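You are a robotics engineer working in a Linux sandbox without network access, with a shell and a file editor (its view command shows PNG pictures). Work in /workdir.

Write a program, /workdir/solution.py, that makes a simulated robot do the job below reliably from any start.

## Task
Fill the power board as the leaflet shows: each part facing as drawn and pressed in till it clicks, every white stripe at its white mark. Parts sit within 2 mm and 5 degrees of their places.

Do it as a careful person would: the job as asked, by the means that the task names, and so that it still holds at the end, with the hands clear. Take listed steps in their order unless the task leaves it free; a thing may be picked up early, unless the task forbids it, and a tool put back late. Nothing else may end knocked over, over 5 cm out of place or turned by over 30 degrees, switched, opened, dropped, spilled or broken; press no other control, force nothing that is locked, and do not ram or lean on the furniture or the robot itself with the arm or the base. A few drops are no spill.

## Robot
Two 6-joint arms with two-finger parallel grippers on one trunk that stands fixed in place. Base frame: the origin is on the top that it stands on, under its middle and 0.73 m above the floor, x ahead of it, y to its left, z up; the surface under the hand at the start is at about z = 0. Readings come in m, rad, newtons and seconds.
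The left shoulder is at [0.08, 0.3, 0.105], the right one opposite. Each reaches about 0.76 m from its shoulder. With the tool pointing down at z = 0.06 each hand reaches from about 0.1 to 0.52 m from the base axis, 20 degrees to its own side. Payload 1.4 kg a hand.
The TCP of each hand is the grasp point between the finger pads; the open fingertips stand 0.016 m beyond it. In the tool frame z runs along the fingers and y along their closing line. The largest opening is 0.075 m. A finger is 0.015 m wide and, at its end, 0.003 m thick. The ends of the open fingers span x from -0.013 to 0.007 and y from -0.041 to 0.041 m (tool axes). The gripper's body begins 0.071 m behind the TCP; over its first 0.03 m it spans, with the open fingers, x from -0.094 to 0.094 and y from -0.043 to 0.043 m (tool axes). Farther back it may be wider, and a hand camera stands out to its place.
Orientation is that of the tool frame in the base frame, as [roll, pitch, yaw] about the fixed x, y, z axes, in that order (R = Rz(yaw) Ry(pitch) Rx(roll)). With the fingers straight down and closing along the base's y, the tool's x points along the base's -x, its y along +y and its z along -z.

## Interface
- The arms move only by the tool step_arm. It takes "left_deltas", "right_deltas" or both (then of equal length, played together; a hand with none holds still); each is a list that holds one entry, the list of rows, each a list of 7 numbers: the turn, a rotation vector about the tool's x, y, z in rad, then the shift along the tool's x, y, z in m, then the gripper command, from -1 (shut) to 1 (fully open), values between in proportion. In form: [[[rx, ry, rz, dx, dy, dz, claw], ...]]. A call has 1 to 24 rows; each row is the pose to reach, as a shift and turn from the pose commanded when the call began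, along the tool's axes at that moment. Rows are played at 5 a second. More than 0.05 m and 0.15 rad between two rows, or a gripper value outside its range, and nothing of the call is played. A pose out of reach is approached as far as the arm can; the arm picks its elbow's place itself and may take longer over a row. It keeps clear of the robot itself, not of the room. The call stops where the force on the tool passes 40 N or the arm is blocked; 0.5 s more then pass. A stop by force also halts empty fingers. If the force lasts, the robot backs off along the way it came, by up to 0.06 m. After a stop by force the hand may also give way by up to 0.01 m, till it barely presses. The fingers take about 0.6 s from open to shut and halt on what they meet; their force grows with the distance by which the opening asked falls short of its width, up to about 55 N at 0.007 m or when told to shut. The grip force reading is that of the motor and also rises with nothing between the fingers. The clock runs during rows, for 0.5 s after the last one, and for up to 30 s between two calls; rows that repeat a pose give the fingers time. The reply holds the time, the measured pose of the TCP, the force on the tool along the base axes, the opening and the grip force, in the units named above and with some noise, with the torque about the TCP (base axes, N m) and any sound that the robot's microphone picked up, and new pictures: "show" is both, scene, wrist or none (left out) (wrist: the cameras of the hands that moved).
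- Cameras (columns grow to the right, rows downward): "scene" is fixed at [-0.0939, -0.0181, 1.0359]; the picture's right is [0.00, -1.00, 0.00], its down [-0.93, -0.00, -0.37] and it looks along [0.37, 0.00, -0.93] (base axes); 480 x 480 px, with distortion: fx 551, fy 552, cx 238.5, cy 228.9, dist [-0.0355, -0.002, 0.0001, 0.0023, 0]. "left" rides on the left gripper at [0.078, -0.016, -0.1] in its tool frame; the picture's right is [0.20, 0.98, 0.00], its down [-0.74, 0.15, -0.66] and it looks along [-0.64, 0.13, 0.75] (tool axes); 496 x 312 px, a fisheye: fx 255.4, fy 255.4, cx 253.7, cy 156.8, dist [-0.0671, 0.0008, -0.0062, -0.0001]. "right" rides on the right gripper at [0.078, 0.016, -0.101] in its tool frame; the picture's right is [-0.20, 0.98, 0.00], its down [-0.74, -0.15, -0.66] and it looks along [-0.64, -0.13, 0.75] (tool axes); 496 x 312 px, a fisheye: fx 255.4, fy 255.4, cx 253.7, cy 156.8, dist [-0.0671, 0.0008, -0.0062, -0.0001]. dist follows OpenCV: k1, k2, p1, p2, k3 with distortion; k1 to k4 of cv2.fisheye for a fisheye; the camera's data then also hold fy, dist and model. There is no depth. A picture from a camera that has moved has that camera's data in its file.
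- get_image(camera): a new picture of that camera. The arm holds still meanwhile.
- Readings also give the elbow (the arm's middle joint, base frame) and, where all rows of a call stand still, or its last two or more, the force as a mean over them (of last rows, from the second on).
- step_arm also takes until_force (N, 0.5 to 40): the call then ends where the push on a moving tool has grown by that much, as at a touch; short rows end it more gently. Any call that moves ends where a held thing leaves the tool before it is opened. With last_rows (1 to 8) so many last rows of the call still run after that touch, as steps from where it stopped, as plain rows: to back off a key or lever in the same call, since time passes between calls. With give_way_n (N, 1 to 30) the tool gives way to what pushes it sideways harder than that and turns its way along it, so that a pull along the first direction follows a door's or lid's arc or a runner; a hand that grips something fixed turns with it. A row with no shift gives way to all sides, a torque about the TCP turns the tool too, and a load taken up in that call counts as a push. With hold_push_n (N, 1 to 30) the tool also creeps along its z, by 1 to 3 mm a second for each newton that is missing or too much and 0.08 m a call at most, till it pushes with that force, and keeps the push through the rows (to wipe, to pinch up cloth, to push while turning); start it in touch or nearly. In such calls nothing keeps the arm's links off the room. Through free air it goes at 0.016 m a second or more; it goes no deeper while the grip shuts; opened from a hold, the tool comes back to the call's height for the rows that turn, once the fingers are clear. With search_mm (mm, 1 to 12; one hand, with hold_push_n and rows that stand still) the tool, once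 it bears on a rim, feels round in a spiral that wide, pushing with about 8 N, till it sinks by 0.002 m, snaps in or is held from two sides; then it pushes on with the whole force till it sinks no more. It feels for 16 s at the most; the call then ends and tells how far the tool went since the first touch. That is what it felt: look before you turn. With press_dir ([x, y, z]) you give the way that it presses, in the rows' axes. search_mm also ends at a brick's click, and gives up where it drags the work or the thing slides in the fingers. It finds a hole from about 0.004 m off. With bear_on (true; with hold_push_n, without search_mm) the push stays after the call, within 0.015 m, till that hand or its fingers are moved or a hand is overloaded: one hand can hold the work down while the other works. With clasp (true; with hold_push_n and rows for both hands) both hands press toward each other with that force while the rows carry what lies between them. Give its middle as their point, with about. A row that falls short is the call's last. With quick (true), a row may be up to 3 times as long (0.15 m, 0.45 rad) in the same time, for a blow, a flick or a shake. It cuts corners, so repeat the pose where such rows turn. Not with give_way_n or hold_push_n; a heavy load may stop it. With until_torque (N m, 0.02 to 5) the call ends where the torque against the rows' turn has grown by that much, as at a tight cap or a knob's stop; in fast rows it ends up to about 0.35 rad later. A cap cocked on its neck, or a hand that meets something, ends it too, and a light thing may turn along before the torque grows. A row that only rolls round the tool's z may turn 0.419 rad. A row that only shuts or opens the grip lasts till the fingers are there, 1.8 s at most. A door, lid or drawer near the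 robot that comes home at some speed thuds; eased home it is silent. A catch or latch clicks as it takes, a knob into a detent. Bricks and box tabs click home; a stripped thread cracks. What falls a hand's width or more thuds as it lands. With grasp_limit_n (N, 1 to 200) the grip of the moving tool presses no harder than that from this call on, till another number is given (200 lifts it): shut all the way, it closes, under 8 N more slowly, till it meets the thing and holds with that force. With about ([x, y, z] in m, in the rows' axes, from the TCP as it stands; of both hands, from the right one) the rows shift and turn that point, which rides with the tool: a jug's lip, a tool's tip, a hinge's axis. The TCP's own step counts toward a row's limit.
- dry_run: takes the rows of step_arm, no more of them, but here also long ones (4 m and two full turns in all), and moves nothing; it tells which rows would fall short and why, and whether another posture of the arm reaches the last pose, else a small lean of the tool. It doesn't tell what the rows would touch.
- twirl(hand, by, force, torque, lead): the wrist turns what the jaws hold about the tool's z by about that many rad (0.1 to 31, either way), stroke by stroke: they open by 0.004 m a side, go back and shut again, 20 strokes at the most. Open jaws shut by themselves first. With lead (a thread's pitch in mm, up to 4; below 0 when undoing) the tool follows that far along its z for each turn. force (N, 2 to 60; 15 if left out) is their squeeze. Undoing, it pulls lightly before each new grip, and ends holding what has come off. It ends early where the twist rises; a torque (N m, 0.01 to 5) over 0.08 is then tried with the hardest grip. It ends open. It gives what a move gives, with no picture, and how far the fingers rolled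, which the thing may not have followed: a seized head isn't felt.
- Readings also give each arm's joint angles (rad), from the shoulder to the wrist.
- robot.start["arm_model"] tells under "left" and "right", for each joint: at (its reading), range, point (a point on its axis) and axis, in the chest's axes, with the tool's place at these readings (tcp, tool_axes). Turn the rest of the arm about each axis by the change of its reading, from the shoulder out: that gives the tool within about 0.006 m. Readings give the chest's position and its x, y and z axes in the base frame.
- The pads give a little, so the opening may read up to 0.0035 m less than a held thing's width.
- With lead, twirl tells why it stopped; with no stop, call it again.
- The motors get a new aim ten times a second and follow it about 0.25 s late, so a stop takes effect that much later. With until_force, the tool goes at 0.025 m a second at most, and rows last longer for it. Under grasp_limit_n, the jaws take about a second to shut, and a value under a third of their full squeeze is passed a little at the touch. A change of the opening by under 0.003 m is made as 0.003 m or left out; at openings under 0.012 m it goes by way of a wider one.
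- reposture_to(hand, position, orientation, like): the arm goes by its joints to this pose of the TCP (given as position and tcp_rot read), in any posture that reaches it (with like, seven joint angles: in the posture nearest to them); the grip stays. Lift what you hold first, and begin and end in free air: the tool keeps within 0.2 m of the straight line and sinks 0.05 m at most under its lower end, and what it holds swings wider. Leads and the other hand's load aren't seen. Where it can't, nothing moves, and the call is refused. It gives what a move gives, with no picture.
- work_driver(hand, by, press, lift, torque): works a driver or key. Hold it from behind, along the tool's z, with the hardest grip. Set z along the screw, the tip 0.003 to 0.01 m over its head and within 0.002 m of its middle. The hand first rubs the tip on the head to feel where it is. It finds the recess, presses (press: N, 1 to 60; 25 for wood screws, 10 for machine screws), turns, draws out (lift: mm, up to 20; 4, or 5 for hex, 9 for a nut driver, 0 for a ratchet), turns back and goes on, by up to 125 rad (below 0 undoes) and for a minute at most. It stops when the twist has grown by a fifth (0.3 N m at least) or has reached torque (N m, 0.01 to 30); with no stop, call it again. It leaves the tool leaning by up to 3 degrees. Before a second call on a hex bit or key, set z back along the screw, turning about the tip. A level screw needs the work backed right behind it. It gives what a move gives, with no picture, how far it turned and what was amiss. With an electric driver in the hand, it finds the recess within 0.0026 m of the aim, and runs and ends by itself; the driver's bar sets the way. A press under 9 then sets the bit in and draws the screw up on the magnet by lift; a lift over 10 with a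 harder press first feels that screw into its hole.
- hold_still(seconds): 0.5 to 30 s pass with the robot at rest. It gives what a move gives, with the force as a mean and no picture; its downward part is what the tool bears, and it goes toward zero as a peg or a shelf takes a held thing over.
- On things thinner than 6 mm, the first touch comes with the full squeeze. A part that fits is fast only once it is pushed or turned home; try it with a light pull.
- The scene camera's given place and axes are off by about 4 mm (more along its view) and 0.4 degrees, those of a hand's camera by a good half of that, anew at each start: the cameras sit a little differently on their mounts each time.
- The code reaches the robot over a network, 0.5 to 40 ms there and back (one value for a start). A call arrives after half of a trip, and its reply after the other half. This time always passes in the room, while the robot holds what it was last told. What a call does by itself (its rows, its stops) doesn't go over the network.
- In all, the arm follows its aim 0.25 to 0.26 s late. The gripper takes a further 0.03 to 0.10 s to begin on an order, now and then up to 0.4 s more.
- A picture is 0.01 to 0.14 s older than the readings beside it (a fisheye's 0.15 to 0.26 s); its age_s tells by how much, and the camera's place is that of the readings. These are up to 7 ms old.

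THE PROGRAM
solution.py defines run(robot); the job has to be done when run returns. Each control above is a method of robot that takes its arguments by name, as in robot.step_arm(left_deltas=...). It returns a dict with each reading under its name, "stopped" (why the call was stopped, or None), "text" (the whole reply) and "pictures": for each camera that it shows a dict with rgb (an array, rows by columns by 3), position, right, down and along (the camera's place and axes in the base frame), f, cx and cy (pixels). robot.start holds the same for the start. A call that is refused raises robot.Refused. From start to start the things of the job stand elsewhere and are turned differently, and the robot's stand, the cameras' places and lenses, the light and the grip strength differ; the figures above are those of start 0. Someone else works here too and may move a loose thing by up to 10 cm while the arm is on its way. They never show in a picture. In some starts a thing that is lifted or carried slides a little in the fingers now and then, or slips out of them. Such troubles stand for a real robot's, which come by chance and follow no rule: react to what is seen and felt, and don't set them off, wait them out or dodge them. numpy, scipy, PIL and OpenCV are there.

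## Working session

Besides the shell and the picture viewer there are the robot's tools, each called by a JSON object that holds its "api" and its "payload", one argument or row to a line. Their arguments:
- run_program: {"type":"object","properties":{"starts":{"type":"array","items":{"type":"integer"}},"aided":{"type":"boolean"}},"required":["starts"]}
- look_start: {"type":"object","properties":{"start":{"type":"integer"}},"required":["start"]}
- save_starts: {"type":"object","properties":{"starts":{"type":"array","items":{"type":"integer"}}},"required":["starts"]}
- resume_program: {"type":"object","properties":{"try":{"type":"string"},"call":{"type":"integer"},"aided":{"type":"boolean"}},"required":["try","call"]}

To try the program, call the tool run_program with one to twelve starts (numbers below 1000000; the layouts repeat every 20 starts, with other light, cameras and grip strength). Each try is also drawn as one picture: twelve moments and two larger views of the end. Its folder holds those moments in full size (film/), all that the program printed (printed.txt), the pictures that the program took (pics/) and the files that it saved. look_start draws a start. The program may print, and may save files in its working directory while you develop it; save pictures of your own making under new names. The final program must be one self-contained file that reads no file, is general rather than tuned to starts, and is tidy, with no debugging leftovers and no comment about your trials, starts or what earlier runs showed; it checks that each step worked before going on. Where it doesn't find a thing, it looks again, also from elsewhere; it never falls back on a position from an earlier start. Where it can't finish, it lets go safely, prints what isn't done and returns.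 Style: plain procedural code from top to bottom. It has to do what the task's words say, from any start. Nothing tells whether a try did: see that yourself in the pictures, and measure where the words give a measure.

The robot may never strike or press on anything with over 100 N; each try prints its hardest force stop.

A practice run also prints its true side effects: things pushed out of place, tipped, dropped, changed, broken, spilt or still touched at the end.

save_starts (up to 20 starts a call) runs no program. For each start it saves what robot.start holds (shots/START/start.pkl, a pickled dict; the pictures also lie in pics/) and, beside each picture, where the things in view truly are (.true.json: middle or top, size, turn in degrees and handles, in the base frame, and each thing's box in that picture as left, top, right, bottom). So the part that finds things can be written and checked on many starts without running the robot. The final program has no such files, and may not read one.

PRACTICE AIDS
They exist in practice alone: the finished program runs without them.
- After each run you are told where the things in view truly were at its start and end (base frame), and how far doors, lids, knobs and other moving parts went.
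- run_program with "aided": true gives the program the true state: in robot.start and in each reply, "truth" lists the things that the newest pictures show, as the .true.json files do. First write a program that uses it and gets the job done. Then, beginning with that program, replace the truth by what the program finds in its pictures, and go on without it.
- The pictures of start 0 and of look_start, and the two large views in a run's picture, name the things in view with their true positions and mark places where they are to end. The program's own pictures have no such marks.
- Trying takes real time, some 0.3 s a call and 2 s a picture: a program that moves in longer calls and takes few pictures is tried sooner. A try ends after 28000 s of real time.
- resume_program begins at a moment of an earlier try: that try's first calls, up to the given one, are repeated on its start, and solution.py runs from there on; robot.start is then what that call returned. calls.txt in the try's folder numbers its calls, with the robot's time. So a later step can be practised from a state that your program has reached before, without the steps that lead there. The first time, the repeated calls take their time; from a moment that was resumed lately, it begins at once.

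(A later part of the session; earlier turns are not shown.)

```bash
cd /workdir; awk '/^FILL 1 /{f=1} /^FILL 2 /{f=0} f' runs/032_start129/trace.txt | sed "s/\['stops so far: [0-9]*'\]//" | cut -c1-170 | awk '/^INSERT/{f=1} f' | sed -n 1,48p;  awk '/^FILL 1 /{f=1} /^FILL 5 /{f=0} f' runs/032_start129/trace.txt | grep -e '^=>' -e '^FILL' -e 'fit#.*fuse' | cut -c1-120 | tail -62
```

```text
INSERT right fuse 218.5
    221.2 follow/travel   r p[281.1,-11.3,109.0] e[4,-10,-8,11,-5,9] f[2.9,2.6,-0.1] w36.7
  view#40 right m49 hold_look/insert
  fit#14 fuse s1.06 t[-0.1,0.5,-0.1] d[-0.3,0.3,0.5]  true[-1,0,0]y-90t10
    223.9 follow/glide   r p[285.8,-5.8,61.3] e[2,14,16,-12,8,6] f[0.9,-0.1,1.7] w36.7
    227.5 follow/travel   l p[283.1,122.6,100.7] e[6,-15,24,-26,-13,13] f[3.4,-0.1,0.1] w0.0
 watch True [-108,197,103] angle 47.7 cpu1.1
  view#41 right m47 hold_look/insert
  view#42 left m40 hold_look/insert
  fit#15 fuse s1.08 t[-0.3,-1.8,0.5] d[-1.2,0.5,1.2]  true[0,0,-1]y-90t9
 aim [0.0,-0.0,0.0,-0.3]
    231.4 peck/seek_and_press   r p[286.1,-9.5,49.5] e[7,32,-3,-1,7,8] f[-2.4,-4.1,4.0] w36.7
  view#43 right m44 hold_look/seek_and_press
  view#44 left m34 hold_look/seek_and_press
  fit#16 fuse s1.11 t[0.3,0.3,0.0] d[-0.0,0.1,0.1]  true[0,0,-1]y-91t11
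 landed [-0.3,-0.8,7.5,-0.3] tilt [2,7]
 TOP
    233.7 grip/let_go   r p[286.3,-10.1,50.2] e[9,34,-3,-3,9,9] f[0.8,0.9,1.1] w44.8
    235.2 follow/glide   r p[284.2,-10.6,61.4] e[6,-28,-13,9,8,7] f[0.2,-0.7,-2.4] w44.8
    236.5 grip/press_on_top   r p[284.2,-10.5,61.7] e[6,-27,-13,9,8,7] f[1.6,-0.7,-1.9] w0.0
  view#45 right m49 press_on_top/seek_and_press
  fit#17 fuse s1.16 t[0.7,-0.0,0.1] d[0.6,-0.3,-1.3]  true[0,0,0]y-90t12
    238.5 follow/glide   r p[284.5,-9.7,61.8] e[5,20,-16,7,9,8] f[-2.7,-3.6,-0.9] w0.0
    239.6 follow/settle   r p[286.1,-8.1,62.0] e[5,17,-14,-10,7,-14] f[-1.8,-3.9,-0.2] w0.0
    240.8 follow/settle   r p[286.3,-7.7,62.0] e[4,18,-12,-10,7,-17] f[-2.1,-4.0,-0.8] w0.0
    241.9 follow/settle   r p[286.0,-7.5,59.9] e[3,15,8,-4,10,7] f[-0.6,-2.2,1.3] w0.0
    243.0 follow/settle   r p[286.1,-8.6,59.6] e[3,15,8,13,8,8] f[0.3,0.9,0.4] w0.0
  settle [0.0,-0.0,0.1][-1.3,0.8,1.3] -> [-0.1,0.6,-0.1][0.3,-0.3,-0.9]
    244.8 follow/glide   r p[286.4,-7.5,56.7] e[-6,15,17,-13,-6,-6] f[-0.8,0.5,1.3] w0.0
    246.1 push/press   r p[286.7,-7.4,53.8] e[-1,39,24,-17,18,-1] f[-0.9,-1.2,6.2] w0.0
    247.4 push/press   r p[286.9,-6.8,50.7] e[0,59,38,-34,39,-1] f[0.1,-0.5,12.4] w0.0
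    248.7 push/press   r p[287.4,-7.2,50.2] e[2,87,53,-59,52,0] f[0.0,0.0,18.8] w0.0
    250.1 push/press   r p[287.1,-7.3,49.7] e[2,108,67,-78,70,0] f[-1.7,-1.4,23.8] w0.0
    251.4 push/press   r p[284.8,-7.5,47.7] e[0,125,73,-91,81,0] f[0.2,0.3,27.2] w0.0
    252.7 push/press   r p[284.7,-8.0,44.1] e[2,134,88,-105,89,1] f[0.8,1.0,29.7] w0.0
    254.0 push/press   r p[284.4,-8.2,43.3] e[3,161,96,-124,101,2] f[0.7,-0.8,35.3] w0.0
    255.8 push/press   r p[286.5,-6.4,52.1] e[4,15,10,-7,9,0] f[-0.1,1.0,6.3] w0.0
    257.3 follow/glide   r p[285.6,-7.8,64.8] e[5,-26,-9,2,8,2] f[0.5,-0.9,-2.0] w0.0
    258.8 follow/glide   r p[286.4,-7.2,97.2] e[-6,-30,-9,5,5,2] f[0.5,0.9,-1.5] w0.0
=> Ir!1
EXAMINE fuse 258.8 [288,-9,37]
    263.2 follow/travel   r p[269.4,-7.4,88.9] e[3,-20,9,-7,10,-12] f[1.8,4.2,0.8] w0.0
  view#46 right m47 examine/take_stock
    268.5 follow/travel   r p[263.3,-47.5,97.2] e[-11,-16,18,-15,-15,3] f[1.8,2.6,1.2] w0.0
  view#47 right m53 examine/take_stock
=> E1.0 [289,-9,32] [0.]
  fit#18 examine
 way left 0 None
FILL 1 fuse
  fit#10 fuse s0.79 t[0.2,0.0,-0.4] d[0.7,-0.2,-0.6]  true[-1,1,0]y-106t0
  fit#12 fuse s0.79 t[-0.0,-0.2,-0.5] d[0.7,0.2,-0.1]  true[-1,1,0]y-106t0
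  fit#13 fuse s0.82 t[0.1,1.1,-0.0] d[-0.5,0.4,0.0]  true[-2,0,-1]y-105t1
=> Pr
  fit#14 fuse s1.06 t[-0.1,0.5,-0.1] d[-0.3,0.3,0.5]  true[-1,0,0]y-90t10
  fit#15 fuse s1.08 t[-0.3,-1.8,0.5] d[-1.2,0.5,1.2]  true[0,0,-1]y-90t9
  fit#16 fuse s1.11 t[0.3,0.3,0.0] d[-0.0,0.1,0.1]  true[0,0,-1]y-91t11
  fit#17 fuse s1.16 t[0.7,-0.0,0.1] d[0.6,-0.3,-1.3]  true[0,0,0]y-90t12
=> Ir!1
=> E1.0 [289,-9,32] [0.]
  fit#20 fuse s1.01 t[-0.0,0.0,1.1] d[0.3,-0.3,0.1]  true[0,1,-1]y-90t11
  fit#22 fuse s0.94 t[1.7,-0.2,0.8] d[0.1,-0.2,-0.2]  true[0,1,-1]y-90t11
=> Gr?
=> E0.8(1/16) [289,-8,32] [0.]
  fit#26 fuse s0.81 t[7.1,-3.2,14.0] d[-0.6,-1.2,0.6]  true[0,1,-1]y-90t11
  fit#29 fuse s0.38 t[0.2,-0.1,1.0] d[-0.4,2.1,0.3]  true[1,-1,-1]y-90t11
=> Gl?
=> E0.0(28/15) [278,-35,33] [0.]
=> S12+1
=> E1.1 [289,-8,29] [0.]
=> E1.0(6/2) [291,-6,26] [0.]
=> E1.1 [289,-8,31] [0.]
  fit#36 fuse s1.18 t[0.3,-0.1,1.3] d[0.1,-0.2,0.1]  true[0,0,-1]y-90t11
  fit#39 fuse s1.14 t[-0.4,-0.1,-0.6] d[0.1,-0.1,-0.2]  true[0,0,0]y-90t11
=> Gr?
=> E0.6(8/57) [289,-8,39] [0.]
  fit#43 fuse s0.25 t[-1.5,3.4,3.8] d[-0.3,-6.8,-0.6]  true[0,7,-7]y-90t11
=> Pr?
=> E1.1 [288,-8,32] [0.]
=> Gr?
=> S4+1(fus49/1)
=> E0.0(49/1) [342,-49,27] [0.]
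=> S12+1
=> E1.0 [288,-7,28] [0.]
FILL 2 relay
=> E1.0(2/177) [208,293,10] [ 0.   0.3 -5.2 -4.3]
=> E1.0(5/179) [334,327,13] [ 0.   0.1 -1.9 -5.1]
=> Pl?
=> Pl
=> Hl
=> Ir1
FILL 3 relay
=> E1.0 [289,-8,31] [0.]
  fit#66 fuse s1.24 t[-1.5,-0.0,0.4] d[-0.2,-0.5,0.4]  true[0,0,-1]y-90t11
  fit#69 fuse s1.16 t[-1.3,0.3,0.1] d[-0.1,0.1,0.3]  true[0,0,-1]y-90t11
=> Gr?
=> Pl?
=> Pl
=> Hl
=> Ir1
FILL 4 terminal block
=> E0.0(30/4) [283,-38,32] [0.]
=> S12+1
=> E1.2 [93,-92,8] [  0.  -11.7  -7.2 -11.8]
=> Pr
=> Hr
=> Il2
```

```bash
cd /workdir; ls; wc -l src/*
```

```text
__pycache__
an1.py
ba.py
ba2.py
build.py
cal1.pkl
cal1.py
cal2.pkl
cal2.py
cal3.py
cal4.pkl
cam.py
carve.py
crops.py
dev.py
dev_old.py
drv.py
drv_probe.py
drv_resume.py
drv_short.py
dry.py
dry2.py
dry3.py
ed.py
exp_insert.py
exset.py
exv.py
fake.py
fitdev.py
fits.pkl
fuses.py
fv.py
inerr.py
kin.py
lib.py
mfit.py
mosaic.png
nth.py
obs.pkl
obs.py
offl.py
ortho.py
pics
pk.py
plan1.py
plot.py
pmap.py
refits.py
rfv.py
runs
sheet.py
shots
show.py
sock.py
sol_stub.py
solution.py
src
start0
svy.py
t1.py
t10.py
t11.py
t12.py
t13.py
t14.py
t15.py
t16.py
t17.py
t2.py
t3.py
t4.py
t5.py
t6.py
t7.py
t8.py
t9.py
tr.sh
truth.py
two.sh
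v
   215 src/00_head.py
   126 src/05_shapes.py
   172 src/10_board.py
   167 src/15_sight.py
   147 src/20_calib.py
   162 src/25_room.py
   232 src/30_motion.py
    71 src/40_things.py
   201 src/45_looking.py
   205 src/47_finding.py
   335 src/50_grasps.py
   353 src/60_handling.py
   154 src/70_job.py
  2540 total
```

```bash
cd /workdir; cat src/60_handling.py
```

```text
# ---------------------------------------------------------------- handling

def parked(hand):
    return joints_for(hand, pose(turn(0.3 * SIDE[hand] * Z) @ turn(-0.3 * Y) @ np.diag([-1, 1, -1]), [0.3, 0.42 * SIDE[hand], 0.17]))


def park(hand):
    return abs(true_joints(hand) - parked(hand)).max() < 0.06 or travel(hand, parked(hand), rest=1)


def reach(hand, G):
    """Brings the hand to the pose G, and the other arm out of its way."""
    goal, other = joints_for(hand, G), OTHER[hand]
    if not within_limits(goal, 0):
        return False
    if ball_distance(body_balls(hand, goal), body_balls(other, true_joints(other))) < 0.07:
        park(other)
    return travel(hand, goal) or (park(other) and travel(hand, goal)) or (park(hand) and travel(hand, goal))


def pose_over(hand, G, way):
    """A pose some centimetres from G along the way, leant and set outward if need be, from which the arm can travel freely."""
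    outward = unit((G[:3, 3] - shoulder(hand)) * [1, 1, 0])
    height, lean, out = grid(np.arange(0.02, 0.1, 0.01), np.array([0, 0.1, 0.2, 0.3, -0.15, -0.3]), np.array([0, 0.4]))
    poses = pose(Rotation.from_rotvec(lean[:, None] * np.cross(outward, Z)).as_matrix() @ G[:3, :3],
                 G[:3, 3] + height[:, None] * (way + out[:, None] * outward))
    q = joints_for(hand, poses)
    worth = np.minimum(clearance(hand, q, all_blocks()), 0.022) - 0.02 * abs(lean) - 0.015 * out - 0.1 * abs(height - 0.05)
    return poses[np.where(within_limits(q, 0.03), worth, -1).argmax()]


def back_away(hand, way, distance=0.015):
    """Draws the hand straight back a little, and then on into free air."""
    G = true_tool(hand)
    glide(hand, shift(distance * way) @ G, 0.006, 0)
    glide(hand, pose_over(hand, G, way), rest=0)


def steering(view):
    """What takes a pose as a hand's picture has it into the pose to command."""
    return true_tool(view.hand) @ inverse(tool_in(view, view.hand))


def hold(hand, thing, T):
    thing.hand, thing.pose, now.held[hand], now.gripped[hand] = hand, inverse(T), thing, width_of(hand)


def let_go(hand, wider):
    thing, now.held[hand] = now.held[hand], None
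    if thing.hand == hand:
        thing.hand, thing.pose, thing.clearness = None, inverse(board_pose()) @ pose_of(thing), None
    grip(hand, min(now.gripped[hand] + 0.002 + wider, WIDEST))


def close_on(hand, grasp, opening):
    """Shuts the fingers, and opens them again unless they have come to the width of the grasp."""
    if -0.005 < grip(hand, 0) - grasp.width < 0.002:
        return True
    grip(hand, opening)
    return False


def differs(thing, A, B, distance, angle):
    """Whether two poses of a thing lie farther apart than this."""
    return np.linalg.norm(carry(A, thing.model.middle) - carry(B, thing.model.middle)) > distance or np.linalg.norm(gap(A, B)[:3]) > angle


def pull_out(hand, pad):
    """Draws the held part's pins out of a pad while the other hand holds that down. Where they don't come out, it lets the part go. Tells whether they have."""
    other, start, point, free = OTHER[hand], true_tool(hand), pose_of(now.held[hand])[:3, 3], False
    options = pinnings(other, pad, now.held[hand])
    costs = pinning_costs(options, hand, start, width_of(hand))
    grip(other, 0)
    if np.isfinite(costs.min()) and travel(other, joints_for(other, shift(0.035 * Z) @ options.G[costs.argmin()])):
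        G = options.G[costs.argmin()]
        glide(other, G, 0.008, free=False)
        push(other, carry(G, 0.016 * Z), 26)
        pinned = true_tool(other)[2, 3]
        for force in (6, 9, 12, 12, 14, 14, 16, 16, 18, 18, 20, 20):
            push(hand, point, -force)
            tipped = true_tool(other)[2, 3] - pinned > 0.005
            free = true_tool(hand)[2, 3] - start[2, 3] > 0.014 and not tipped
            if free or tipped:
                break
        glide(hand, shift(0.035 * free * Z) @ start, 0.008, free=False)
        push(other, carry(G, 0.016 * Z), 0)
        glide(other, shift(0.035 * Z) @ G, rest=0)
    park(other)
    if not free:
        let_go(hand, 0.012)
    return free


def pick(hand, thing, grasp):
    """Takes the thing up. Gives None where it does not lie as planned, else whether the grasp worked."""
    planned, back_out = pose_of(thing), -grasp.G[:3, 2]
    park(OTHER[hand])
    grip(hand, grasp.opening)
    if not reach(hand, pose_over(hand, planned @ grasp.approach, unit(Z + back_out))):
        return False
    for back in (0.025, 0.004):
        view = look(hand)
        check_things(view, thing)
        outline = min(pose_of(thing) @ flips_of(thing.kind), key=lambda P: np.linalg.norm(gap(P, planned)[:3]))
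        flipped = differs(thing, planned, pose_of(thing), 1, 0.5) and not thing.fumbles
        if thing.clearness is None or flipped or differs(thing, planned, outline, 0.008, 0.17):
            if back < 0.01:
                back_away(hand, back_out)
            return None
        G = steering(view) @ outline @ grasp.approach
        if glide(hand, G @ shift(-back * Z)):
            back_away(hand, back_out)
            return False
        settle(hand, G @ shift(-back * Z), 0.0015)
    glide(hand, G, free=False)
    if not close_on(hand, grasp, grasp.opening):
        back_away(hand, back_out)
        return False
    pad = pad_under(thing)
    hold(hand, thing, inverse(pose_of(thing)) @ outline @ grasp.T)
    free = pad is None or pull_out(hand, pad)
    back_away(hand, Z)
    if free:
        hold_look(hand, 1.3)
    return free


def hand_over(giver, thing, way):
    """Passes the thing to the other hand. Gives None where it does not sit as planned, else whether the new grasp worked."""
    taker, planned, opening = OTHER[giver], thing.pose, min(way.take.width + 0.014, WIDEST)
    grip(taker, opening)
    if not (reach(giver, way.P @ inverse(thing.pose)) and travel(taker, joints_for(taker, pose_of(thing) @ way.take.T @ shift(-0.045 * Z)))):
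        return False
    hold_look(giver)
    for back in (0.022, 0):
        view = look(taker)
        score, P = refit([view], thing, spread_about(thing.model, pose_of(thing), 0.03, 0.003), back > 0)
        if differs(thing, planned, thing.pose, 0.005, 0.14) or score < 0.1:
            glide(taker, true_tool(taker) @ shift(-0.025 * Z), rest=0)
            return None if score >= 0.1 else False
        G = steering(view) @ P @ way.take.T @ shift(-back * Z)
        arrived = not glide(taker, G) and miss_of(taker, G) < 0.008
        if not arrived:
            break
        settle(taker, G, 0.0012)
    if not (arrived and close_on(taker, way.take, opening)):
        glide(taker, true_tool(taker) @ shift(-0.045 * Z), rest=0)
        hold_look(giver, 1.3)
        return False
    hold(taker, thing, way.take.T)
    let_go(giver, 0.009)
    glide(giver, true_tool(giver) @ shift(-0.05 * Z), rest=0)
    glide(taker, true_tool(taker) @ shift(-0.03 * Z))
    hold_look(taker)
    return True


def shove(hand, thing, plan):
    """Sets the shut fingertips behind the part or on it, and moves it along the bench."""
    planned, load = middle_of(thing), -4 * Z * plan.on_top
    park(OTHER[hand])
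    grip(hand, 0)
    if reach(hand, pose_over(hand, plan.G, Z)):
        for height in (0.025, 0.004 * plan.on_top):
            view = look(hand)
            check_things(view, thing)
            G = steering(view) @ shift(middle_of(thing) - planned) @ plan.G
            glide(hand, shift(height * Z) @ G)
            settle(hand, shift(height * Z) @ G, 0.0015)
        J = jacobian(hand, true_joints(hand), shift(G[:3, 3] + 0.016 * G[:3, 2]))[3:]
        start, end = (shift(J / STIFFNESS @ J.T @ (load + pull * unit(plan.way)) + load / 2000 + pull * plan.way) @ G for pull in (0, 1))
        path = joints_for(hand, np.r_[[start], line(start, end)])
        if np.isfinite(path).all():
            follow(hand, path, 0.004, 0.07, 2, free=False)
            moved = (true_tool(hand) - G)[:3, 3] * [1, 1, 0] - 0.004 * unit(plan.way)
            thing.pose = inverse(board_pose()) @ shift(moved * (0.5 if plan.on_top else 1)) @ pose_of(thing)
        back_away(hand, Z)
    grip(hand, 0.03)


def lies_handy(fuse, P, place):
    """Whether a fuse that is let go at the pose P can be taken from the bench straight to the place."""
    flat = pose(turn(np.arctan2(-P[0, 1], P[1, 1]) * Z), carry(P, fuse.model.middle) * [1, 1, 0])
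    return any(way_on(hand, fuse, place, pickings(hand, fuse, flat)) for hand in HANDS)


def put_down(hand, place=None):
    """Lays the held thing on the freest piece of bench that the hand can reach; a fuse, so that it can go on to the place."""
    thing, blocks = now.held[hand], all_blocks()
    x, y, lean, roll = grid(np.arange(0.16, 0.45, 0.03), SIDE[hand] * np.arange(0, 0.36, 0.03), np.array([-0.4, 0, 0.4]), np.arange(-2, 3) * 0.7)
    R = turns(2, np.arctan2(y - shoulder(hand)[1], x - shoulder(hand)[0]) + roll) @ turns(1, lean) @ np.diag([-1, 1, -1])
    low = np.r_[carry(thing.pose, thing.model.corners), hand_balls(hand, width_of(hand))[:, :3] + 0.002 * Z]
    G = pose(R, np.stack([x, y, 0.001 - (R[:, 2] @ low.T).min(1)], -1))
    G = G[reachable(hand, G, 0.03, 0.1)]
    middles = carry(G @ thing.pose, thing.model.middle[None])[:, 0]
    room = np.minimum(clearance(hand, joints_for(hand, G), blocks[1:]), 0.025) - 0.5 * middles[:, 2] - np.maximum(0.17 - middles[:, 0], 0) \
        + 0.7 * np.minimum(block_distances(np.insert(middles, 3, 0, -1)[:, None], blocks[1:])[:, 0], 0.07)
    G = G[np.argsort(-room)]
    handy = (M for M in G[:120:4] if place is not None and thing.kind == PLACES[place][0] == "fuse" and lies_handy(thing, M @ thing.pose, place))
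    for M in [*islice(handy, 2), *G[:4]]:
        if reach(hand, pose_over(hand, M, Z)):
            glide(hand, M, 0.008, free=False)
            break
    let_go(hand, 0.014)
    back_away(hand, Z)


# ---------------------------------------------------------------- pressing parts home

def seat_of(kind):
    """The height over its place at which a part stands when it misses, its play along x and y, and its pins' reach."""
    reach = {"control card": 27, "rectifier": 19}.get(kind, 16)
    return np.array([*{"fuse": (7, 1.4, 1), "control card": (7.4, 0.9, 1)}.get(kind, (4.7, 1.1, 1.1)), reach]) * MM


def back_off(hand, G, point):
    """A small change of every joint that lifts the point by 4 mm and otherwise only turns the tool about it."""
    twists = now.chance.normal(size=(1500, 3)) * 0.023
    steps = np.linalg.solve(jacobian(hand, joints_for(hand, G), shift(point)), np.c_[twists, np.tile(0.004 * Z, (len(twists), 1))].T).T
    stirred = np.minimum(abs(steps) / [0.011, 0.018, 0.018, 0.018, 0.018, 0.018], 1).min(1)
    return steps[(stirred - 6 * np.linalg.norm(twists, axis=1) - (steps[:, 1] > 0) - 1.0 * ~within_limits(joints_for(hand, G) + steps, 0.015)).argmax()]


def peck(hand, G, point, step):
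    """Sets the tool down lightly at the pose G. Each joint comes in from the same side every time, so friction errs alike."""
    q, way = joints_for(hand, G), -np.sign(step)
    ahead, back = (leads(hand, q, sign * way) + sign * way * BACKLASH for sign in (1, -1))
    up = np.eye(6)[1] * -0.003 / np.hypot(*(point - shoulder(hand))[:2])
    hover = q - joint_errors(hand, q) + up + ahead
    first = hover - ahead + step + back
    rows = [*spaced(hand, np.array([now.aim[hand], first]), 0.03, 0.1), first, *np.linspace(hover + step, hover, 4), hover, hover,
            *[hover - k * up for k in (1, 2, 3.2, 3.2)]]
    now.strained[hand] = True
    return play({hand: np.clip(rows, LIMITS[:, 0] + 0.003, LIMITS[:, 1] - 0.003)})


def sight_errors(thing, view):
    """Draws of how far (x, y, z, heading) a held part may truly be from where its hand's camera sees it."""
    ray = unit(carry(pose_in(view, thing), thing.model.middle) - view.camera[:3, 3])
    across = 0.00035 if view.marks >= 6 else 0.0007
    draws = now.chance.normal(size=(2000, 4)) * [across, across, across, 0.025 if thing.kind == "capacitor" else 0.008]
    draws[:, :3] += (0.0004 if view.paired else 0.001) * now.chance.normal(size=(2000, 1)) * ray
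    return draws * np.where(np.arange(2000) % 5 == 0, 2.5, 1)[:, None]


def best_aim(kind, errors, misses):
    """Where to set the part down next (x, y, z, heading), given where it has come to stand without entering."""
    touch, play_x, play_y, arm = seat_of(kind)

    def astray(v):
        return np.hypot(v[..., 0] / play_x, v[..., 1] / play_y) + abs(v[..., 3]) * arm / play_x

    weights = np.ones(len(errors))
    for miss in misses:
        weights *= 1 - 0.8 / (1 + astray(miss + errors) ** 8)
    if misses and kind != "fuse":
        weights *= np.exp(-0.5 * ((np.median([miss[2] for miss in misses]) + errors[:, 2] - touch) / 0.0003) ** 2) + 0.01
    weights /= weights.sum()
    aims = -np.r_[[weights @ errors], errors[now.chance.choice(len(errors), 100, p=weights)]]
    return aims[(np.exp(-0.5 * (astray(aims[:, None] + errors) / 1.2) ** 2) @ weights).argmax()]


def offset_from(place, view):
    """How far (x, y, z, heading) a hand's picture has the held part from its place."""
    return gap(place_pose(place), pose_in(view, now.held[view.hand]))[[3, 4, 5, 2]]


def press(hand, point, stands=lambda: False, twist=0):
    """Pushes ever harder at the point till the part clicks, unless it proves under a mild push to stand on its pins.
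    A twist turns it to and fro meanwhile. Tells whether it clicked."""
    clicks, height = now.clicks, true_tool(hand)[2, 3]
    for force, turned in [(7, 0), (12, 0), (17, 0), (22, 0)] + [(22, k * twist) for k in (1, -2, 1) if twist] + [(26, 0), (30, 0), (34, 0)]:
        if push(hand, point, force, turned) or now.clicks > clicks or height - true_tool(hand)[2, 3] > 0.018 or (force == 12 and stands()):
            break
    push(hand, point, 0)
    return now.clicks > clicks


def press_on_top(hand, thing, place):
    """Lets go of the fuse on its clips and, if it stays there, pushes it home with the shut fingertips."""
    clicks = now.clicks
    let_go(hand, 0.006)
    glide(hand, shift(0.016 * Z) @ true_tool(hand), 0.006, 0)
    grip(hand, 0)
    view = look(hand)
    score, P = refit([view], thing, spread_about(thing.model, pose_of(thing), 0.03, 0.002))
    R, top = true_tool(hand)[:3, :3], carry(steering(view) @ P, thing.model.middle) + 0.005 * Z
    G = pose(R, top - R @ (PAD + 0.008 * Z))
    if score > 0.65 and abs(carry(inverse(place_pose(place)) @ P, thing.model.middle)[:2]).max() < 0.004:
        glide(hand, shift(0.004 * Z) @ G)
        settle(hand, shift(0.004 * Z) @ G, 0.0015)
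        glide(hand, shift(-0.002 * Z) @ G, 0.004, free=False)
        if now.clicks == clicks:
            press(hand, top)


def seek_and_press(hand, thing, place, view):
    """Sets the held part down on its place, again and again, till it enters and can be pressed home.
    Gives None where it has slid too far in the fingers, else whether it clicked."""
    (touch, play_x, play_y, _), watched, planned, clicks = seat_of(thing.kind), view.paired, thing.pose, now.clicks
    steer, errors, misses, bias = steering(view), sight_errors(thing, view), [], np.zeros(4)
    step = back_off(hand, true_tool(hand), pose_of(thing)[:3, 3])
    for tries in range(1, 9):
        aim = best_aim(thing.kind, errors, misses)
        P = steer @ place_pose(place) @ pose(turn((aim - bias)[3] * Z), (aim - bias)[:3] + (THROAT if thing.kind == "fuse" else touch) * Z)
        if not within_limits(joints_for(hand, P @ inverse(thing.pose)), 0) or peck(hand, P @ inverse(thing.pose), P[:3, 3], step):
            break
        view = hold_look(hand, 0.5, watched)
        landed = offset_from(place, view)
        if now.clicks > clicks or view.score < 0.1 or landed[2] > touch + 0.012:
            break
        if differs(thing, planned, thing.pose, 0.006, 0.2):
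            return None
        if thing.kind == "fuse":
            if abs(landed[0]) < play_x and abs(landed[1]) < play_y and landed[2] < touch + 0.001:
                press_on_top(hand, thing, place)
                break
        elif np.hypot(*(landed - aim)[:2]) < 0.003:
            standing = max(landed[2] - 0.0009, touch - 0.0022)
            if press(hand, pose_of(thing)[:3, 3], lambda: offset_from(place, hold_look(hand, 0.5, watched))[2] > standing, 0.07 * (thing.kind == "capacitor")):
                break
        misses.append(landed)
        bias += np.clip(landed - aim, [-0.003, -0.003, 0, -0.05], [0.003, 0.003, 0, 0.05]) * max(0.9 / tries, 0.35)
        glide(hand, shift(max(touch + aim[2] + 0.005 - landed[2], 0.003) * Z) @ true_tool(hand), 0.004, 0)
        if not now.sure[hand]:
            glide(hand, shift(0.01 * Z) @ true_tool(hand), 0.004, 0)
            set_aim(hand)
    return now.clicks > clicks


def insert(hand, thing, place, grasp):
    """Brings the held part over its place and presses it home. Gives None where it does not sit in the fingers as planned, else whether it clicked."""
    thing.pose = thing.pose @ inverse(grasp.same)
    planned, over = thing.pose, shift((seat_of(thing.kind)[0] + 0.008) * Z) @ place_pose(place)
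    if not reach(hand, pose_over(hand, over @ inverse(thing.pose), Z)):
        return False
    view = hold_look(hand)
    if differs(thing, planned, thing.pose, 0.004, 0.15):
        return None
    glide(hand, steering(view) @ over @ inverse(thing.pose))
    watched = watch(OTHER[hand], thing)
    if not watched:
        park(OTHER[hand])
    view = hold_look(hand, 1, watched)
    clicked = None if differs(thing, planned, thing.pose, 0.006, 0.2) else seek_and_press(hand, thing, place, view)
    if clicked:
        if thing.hand:
            let_go(hand, 0.007)
        thing.place, thing.pose = place, inverse(board_pose()) @ place_pose(place)
    back_away(hand, Z)
    return clicked
```

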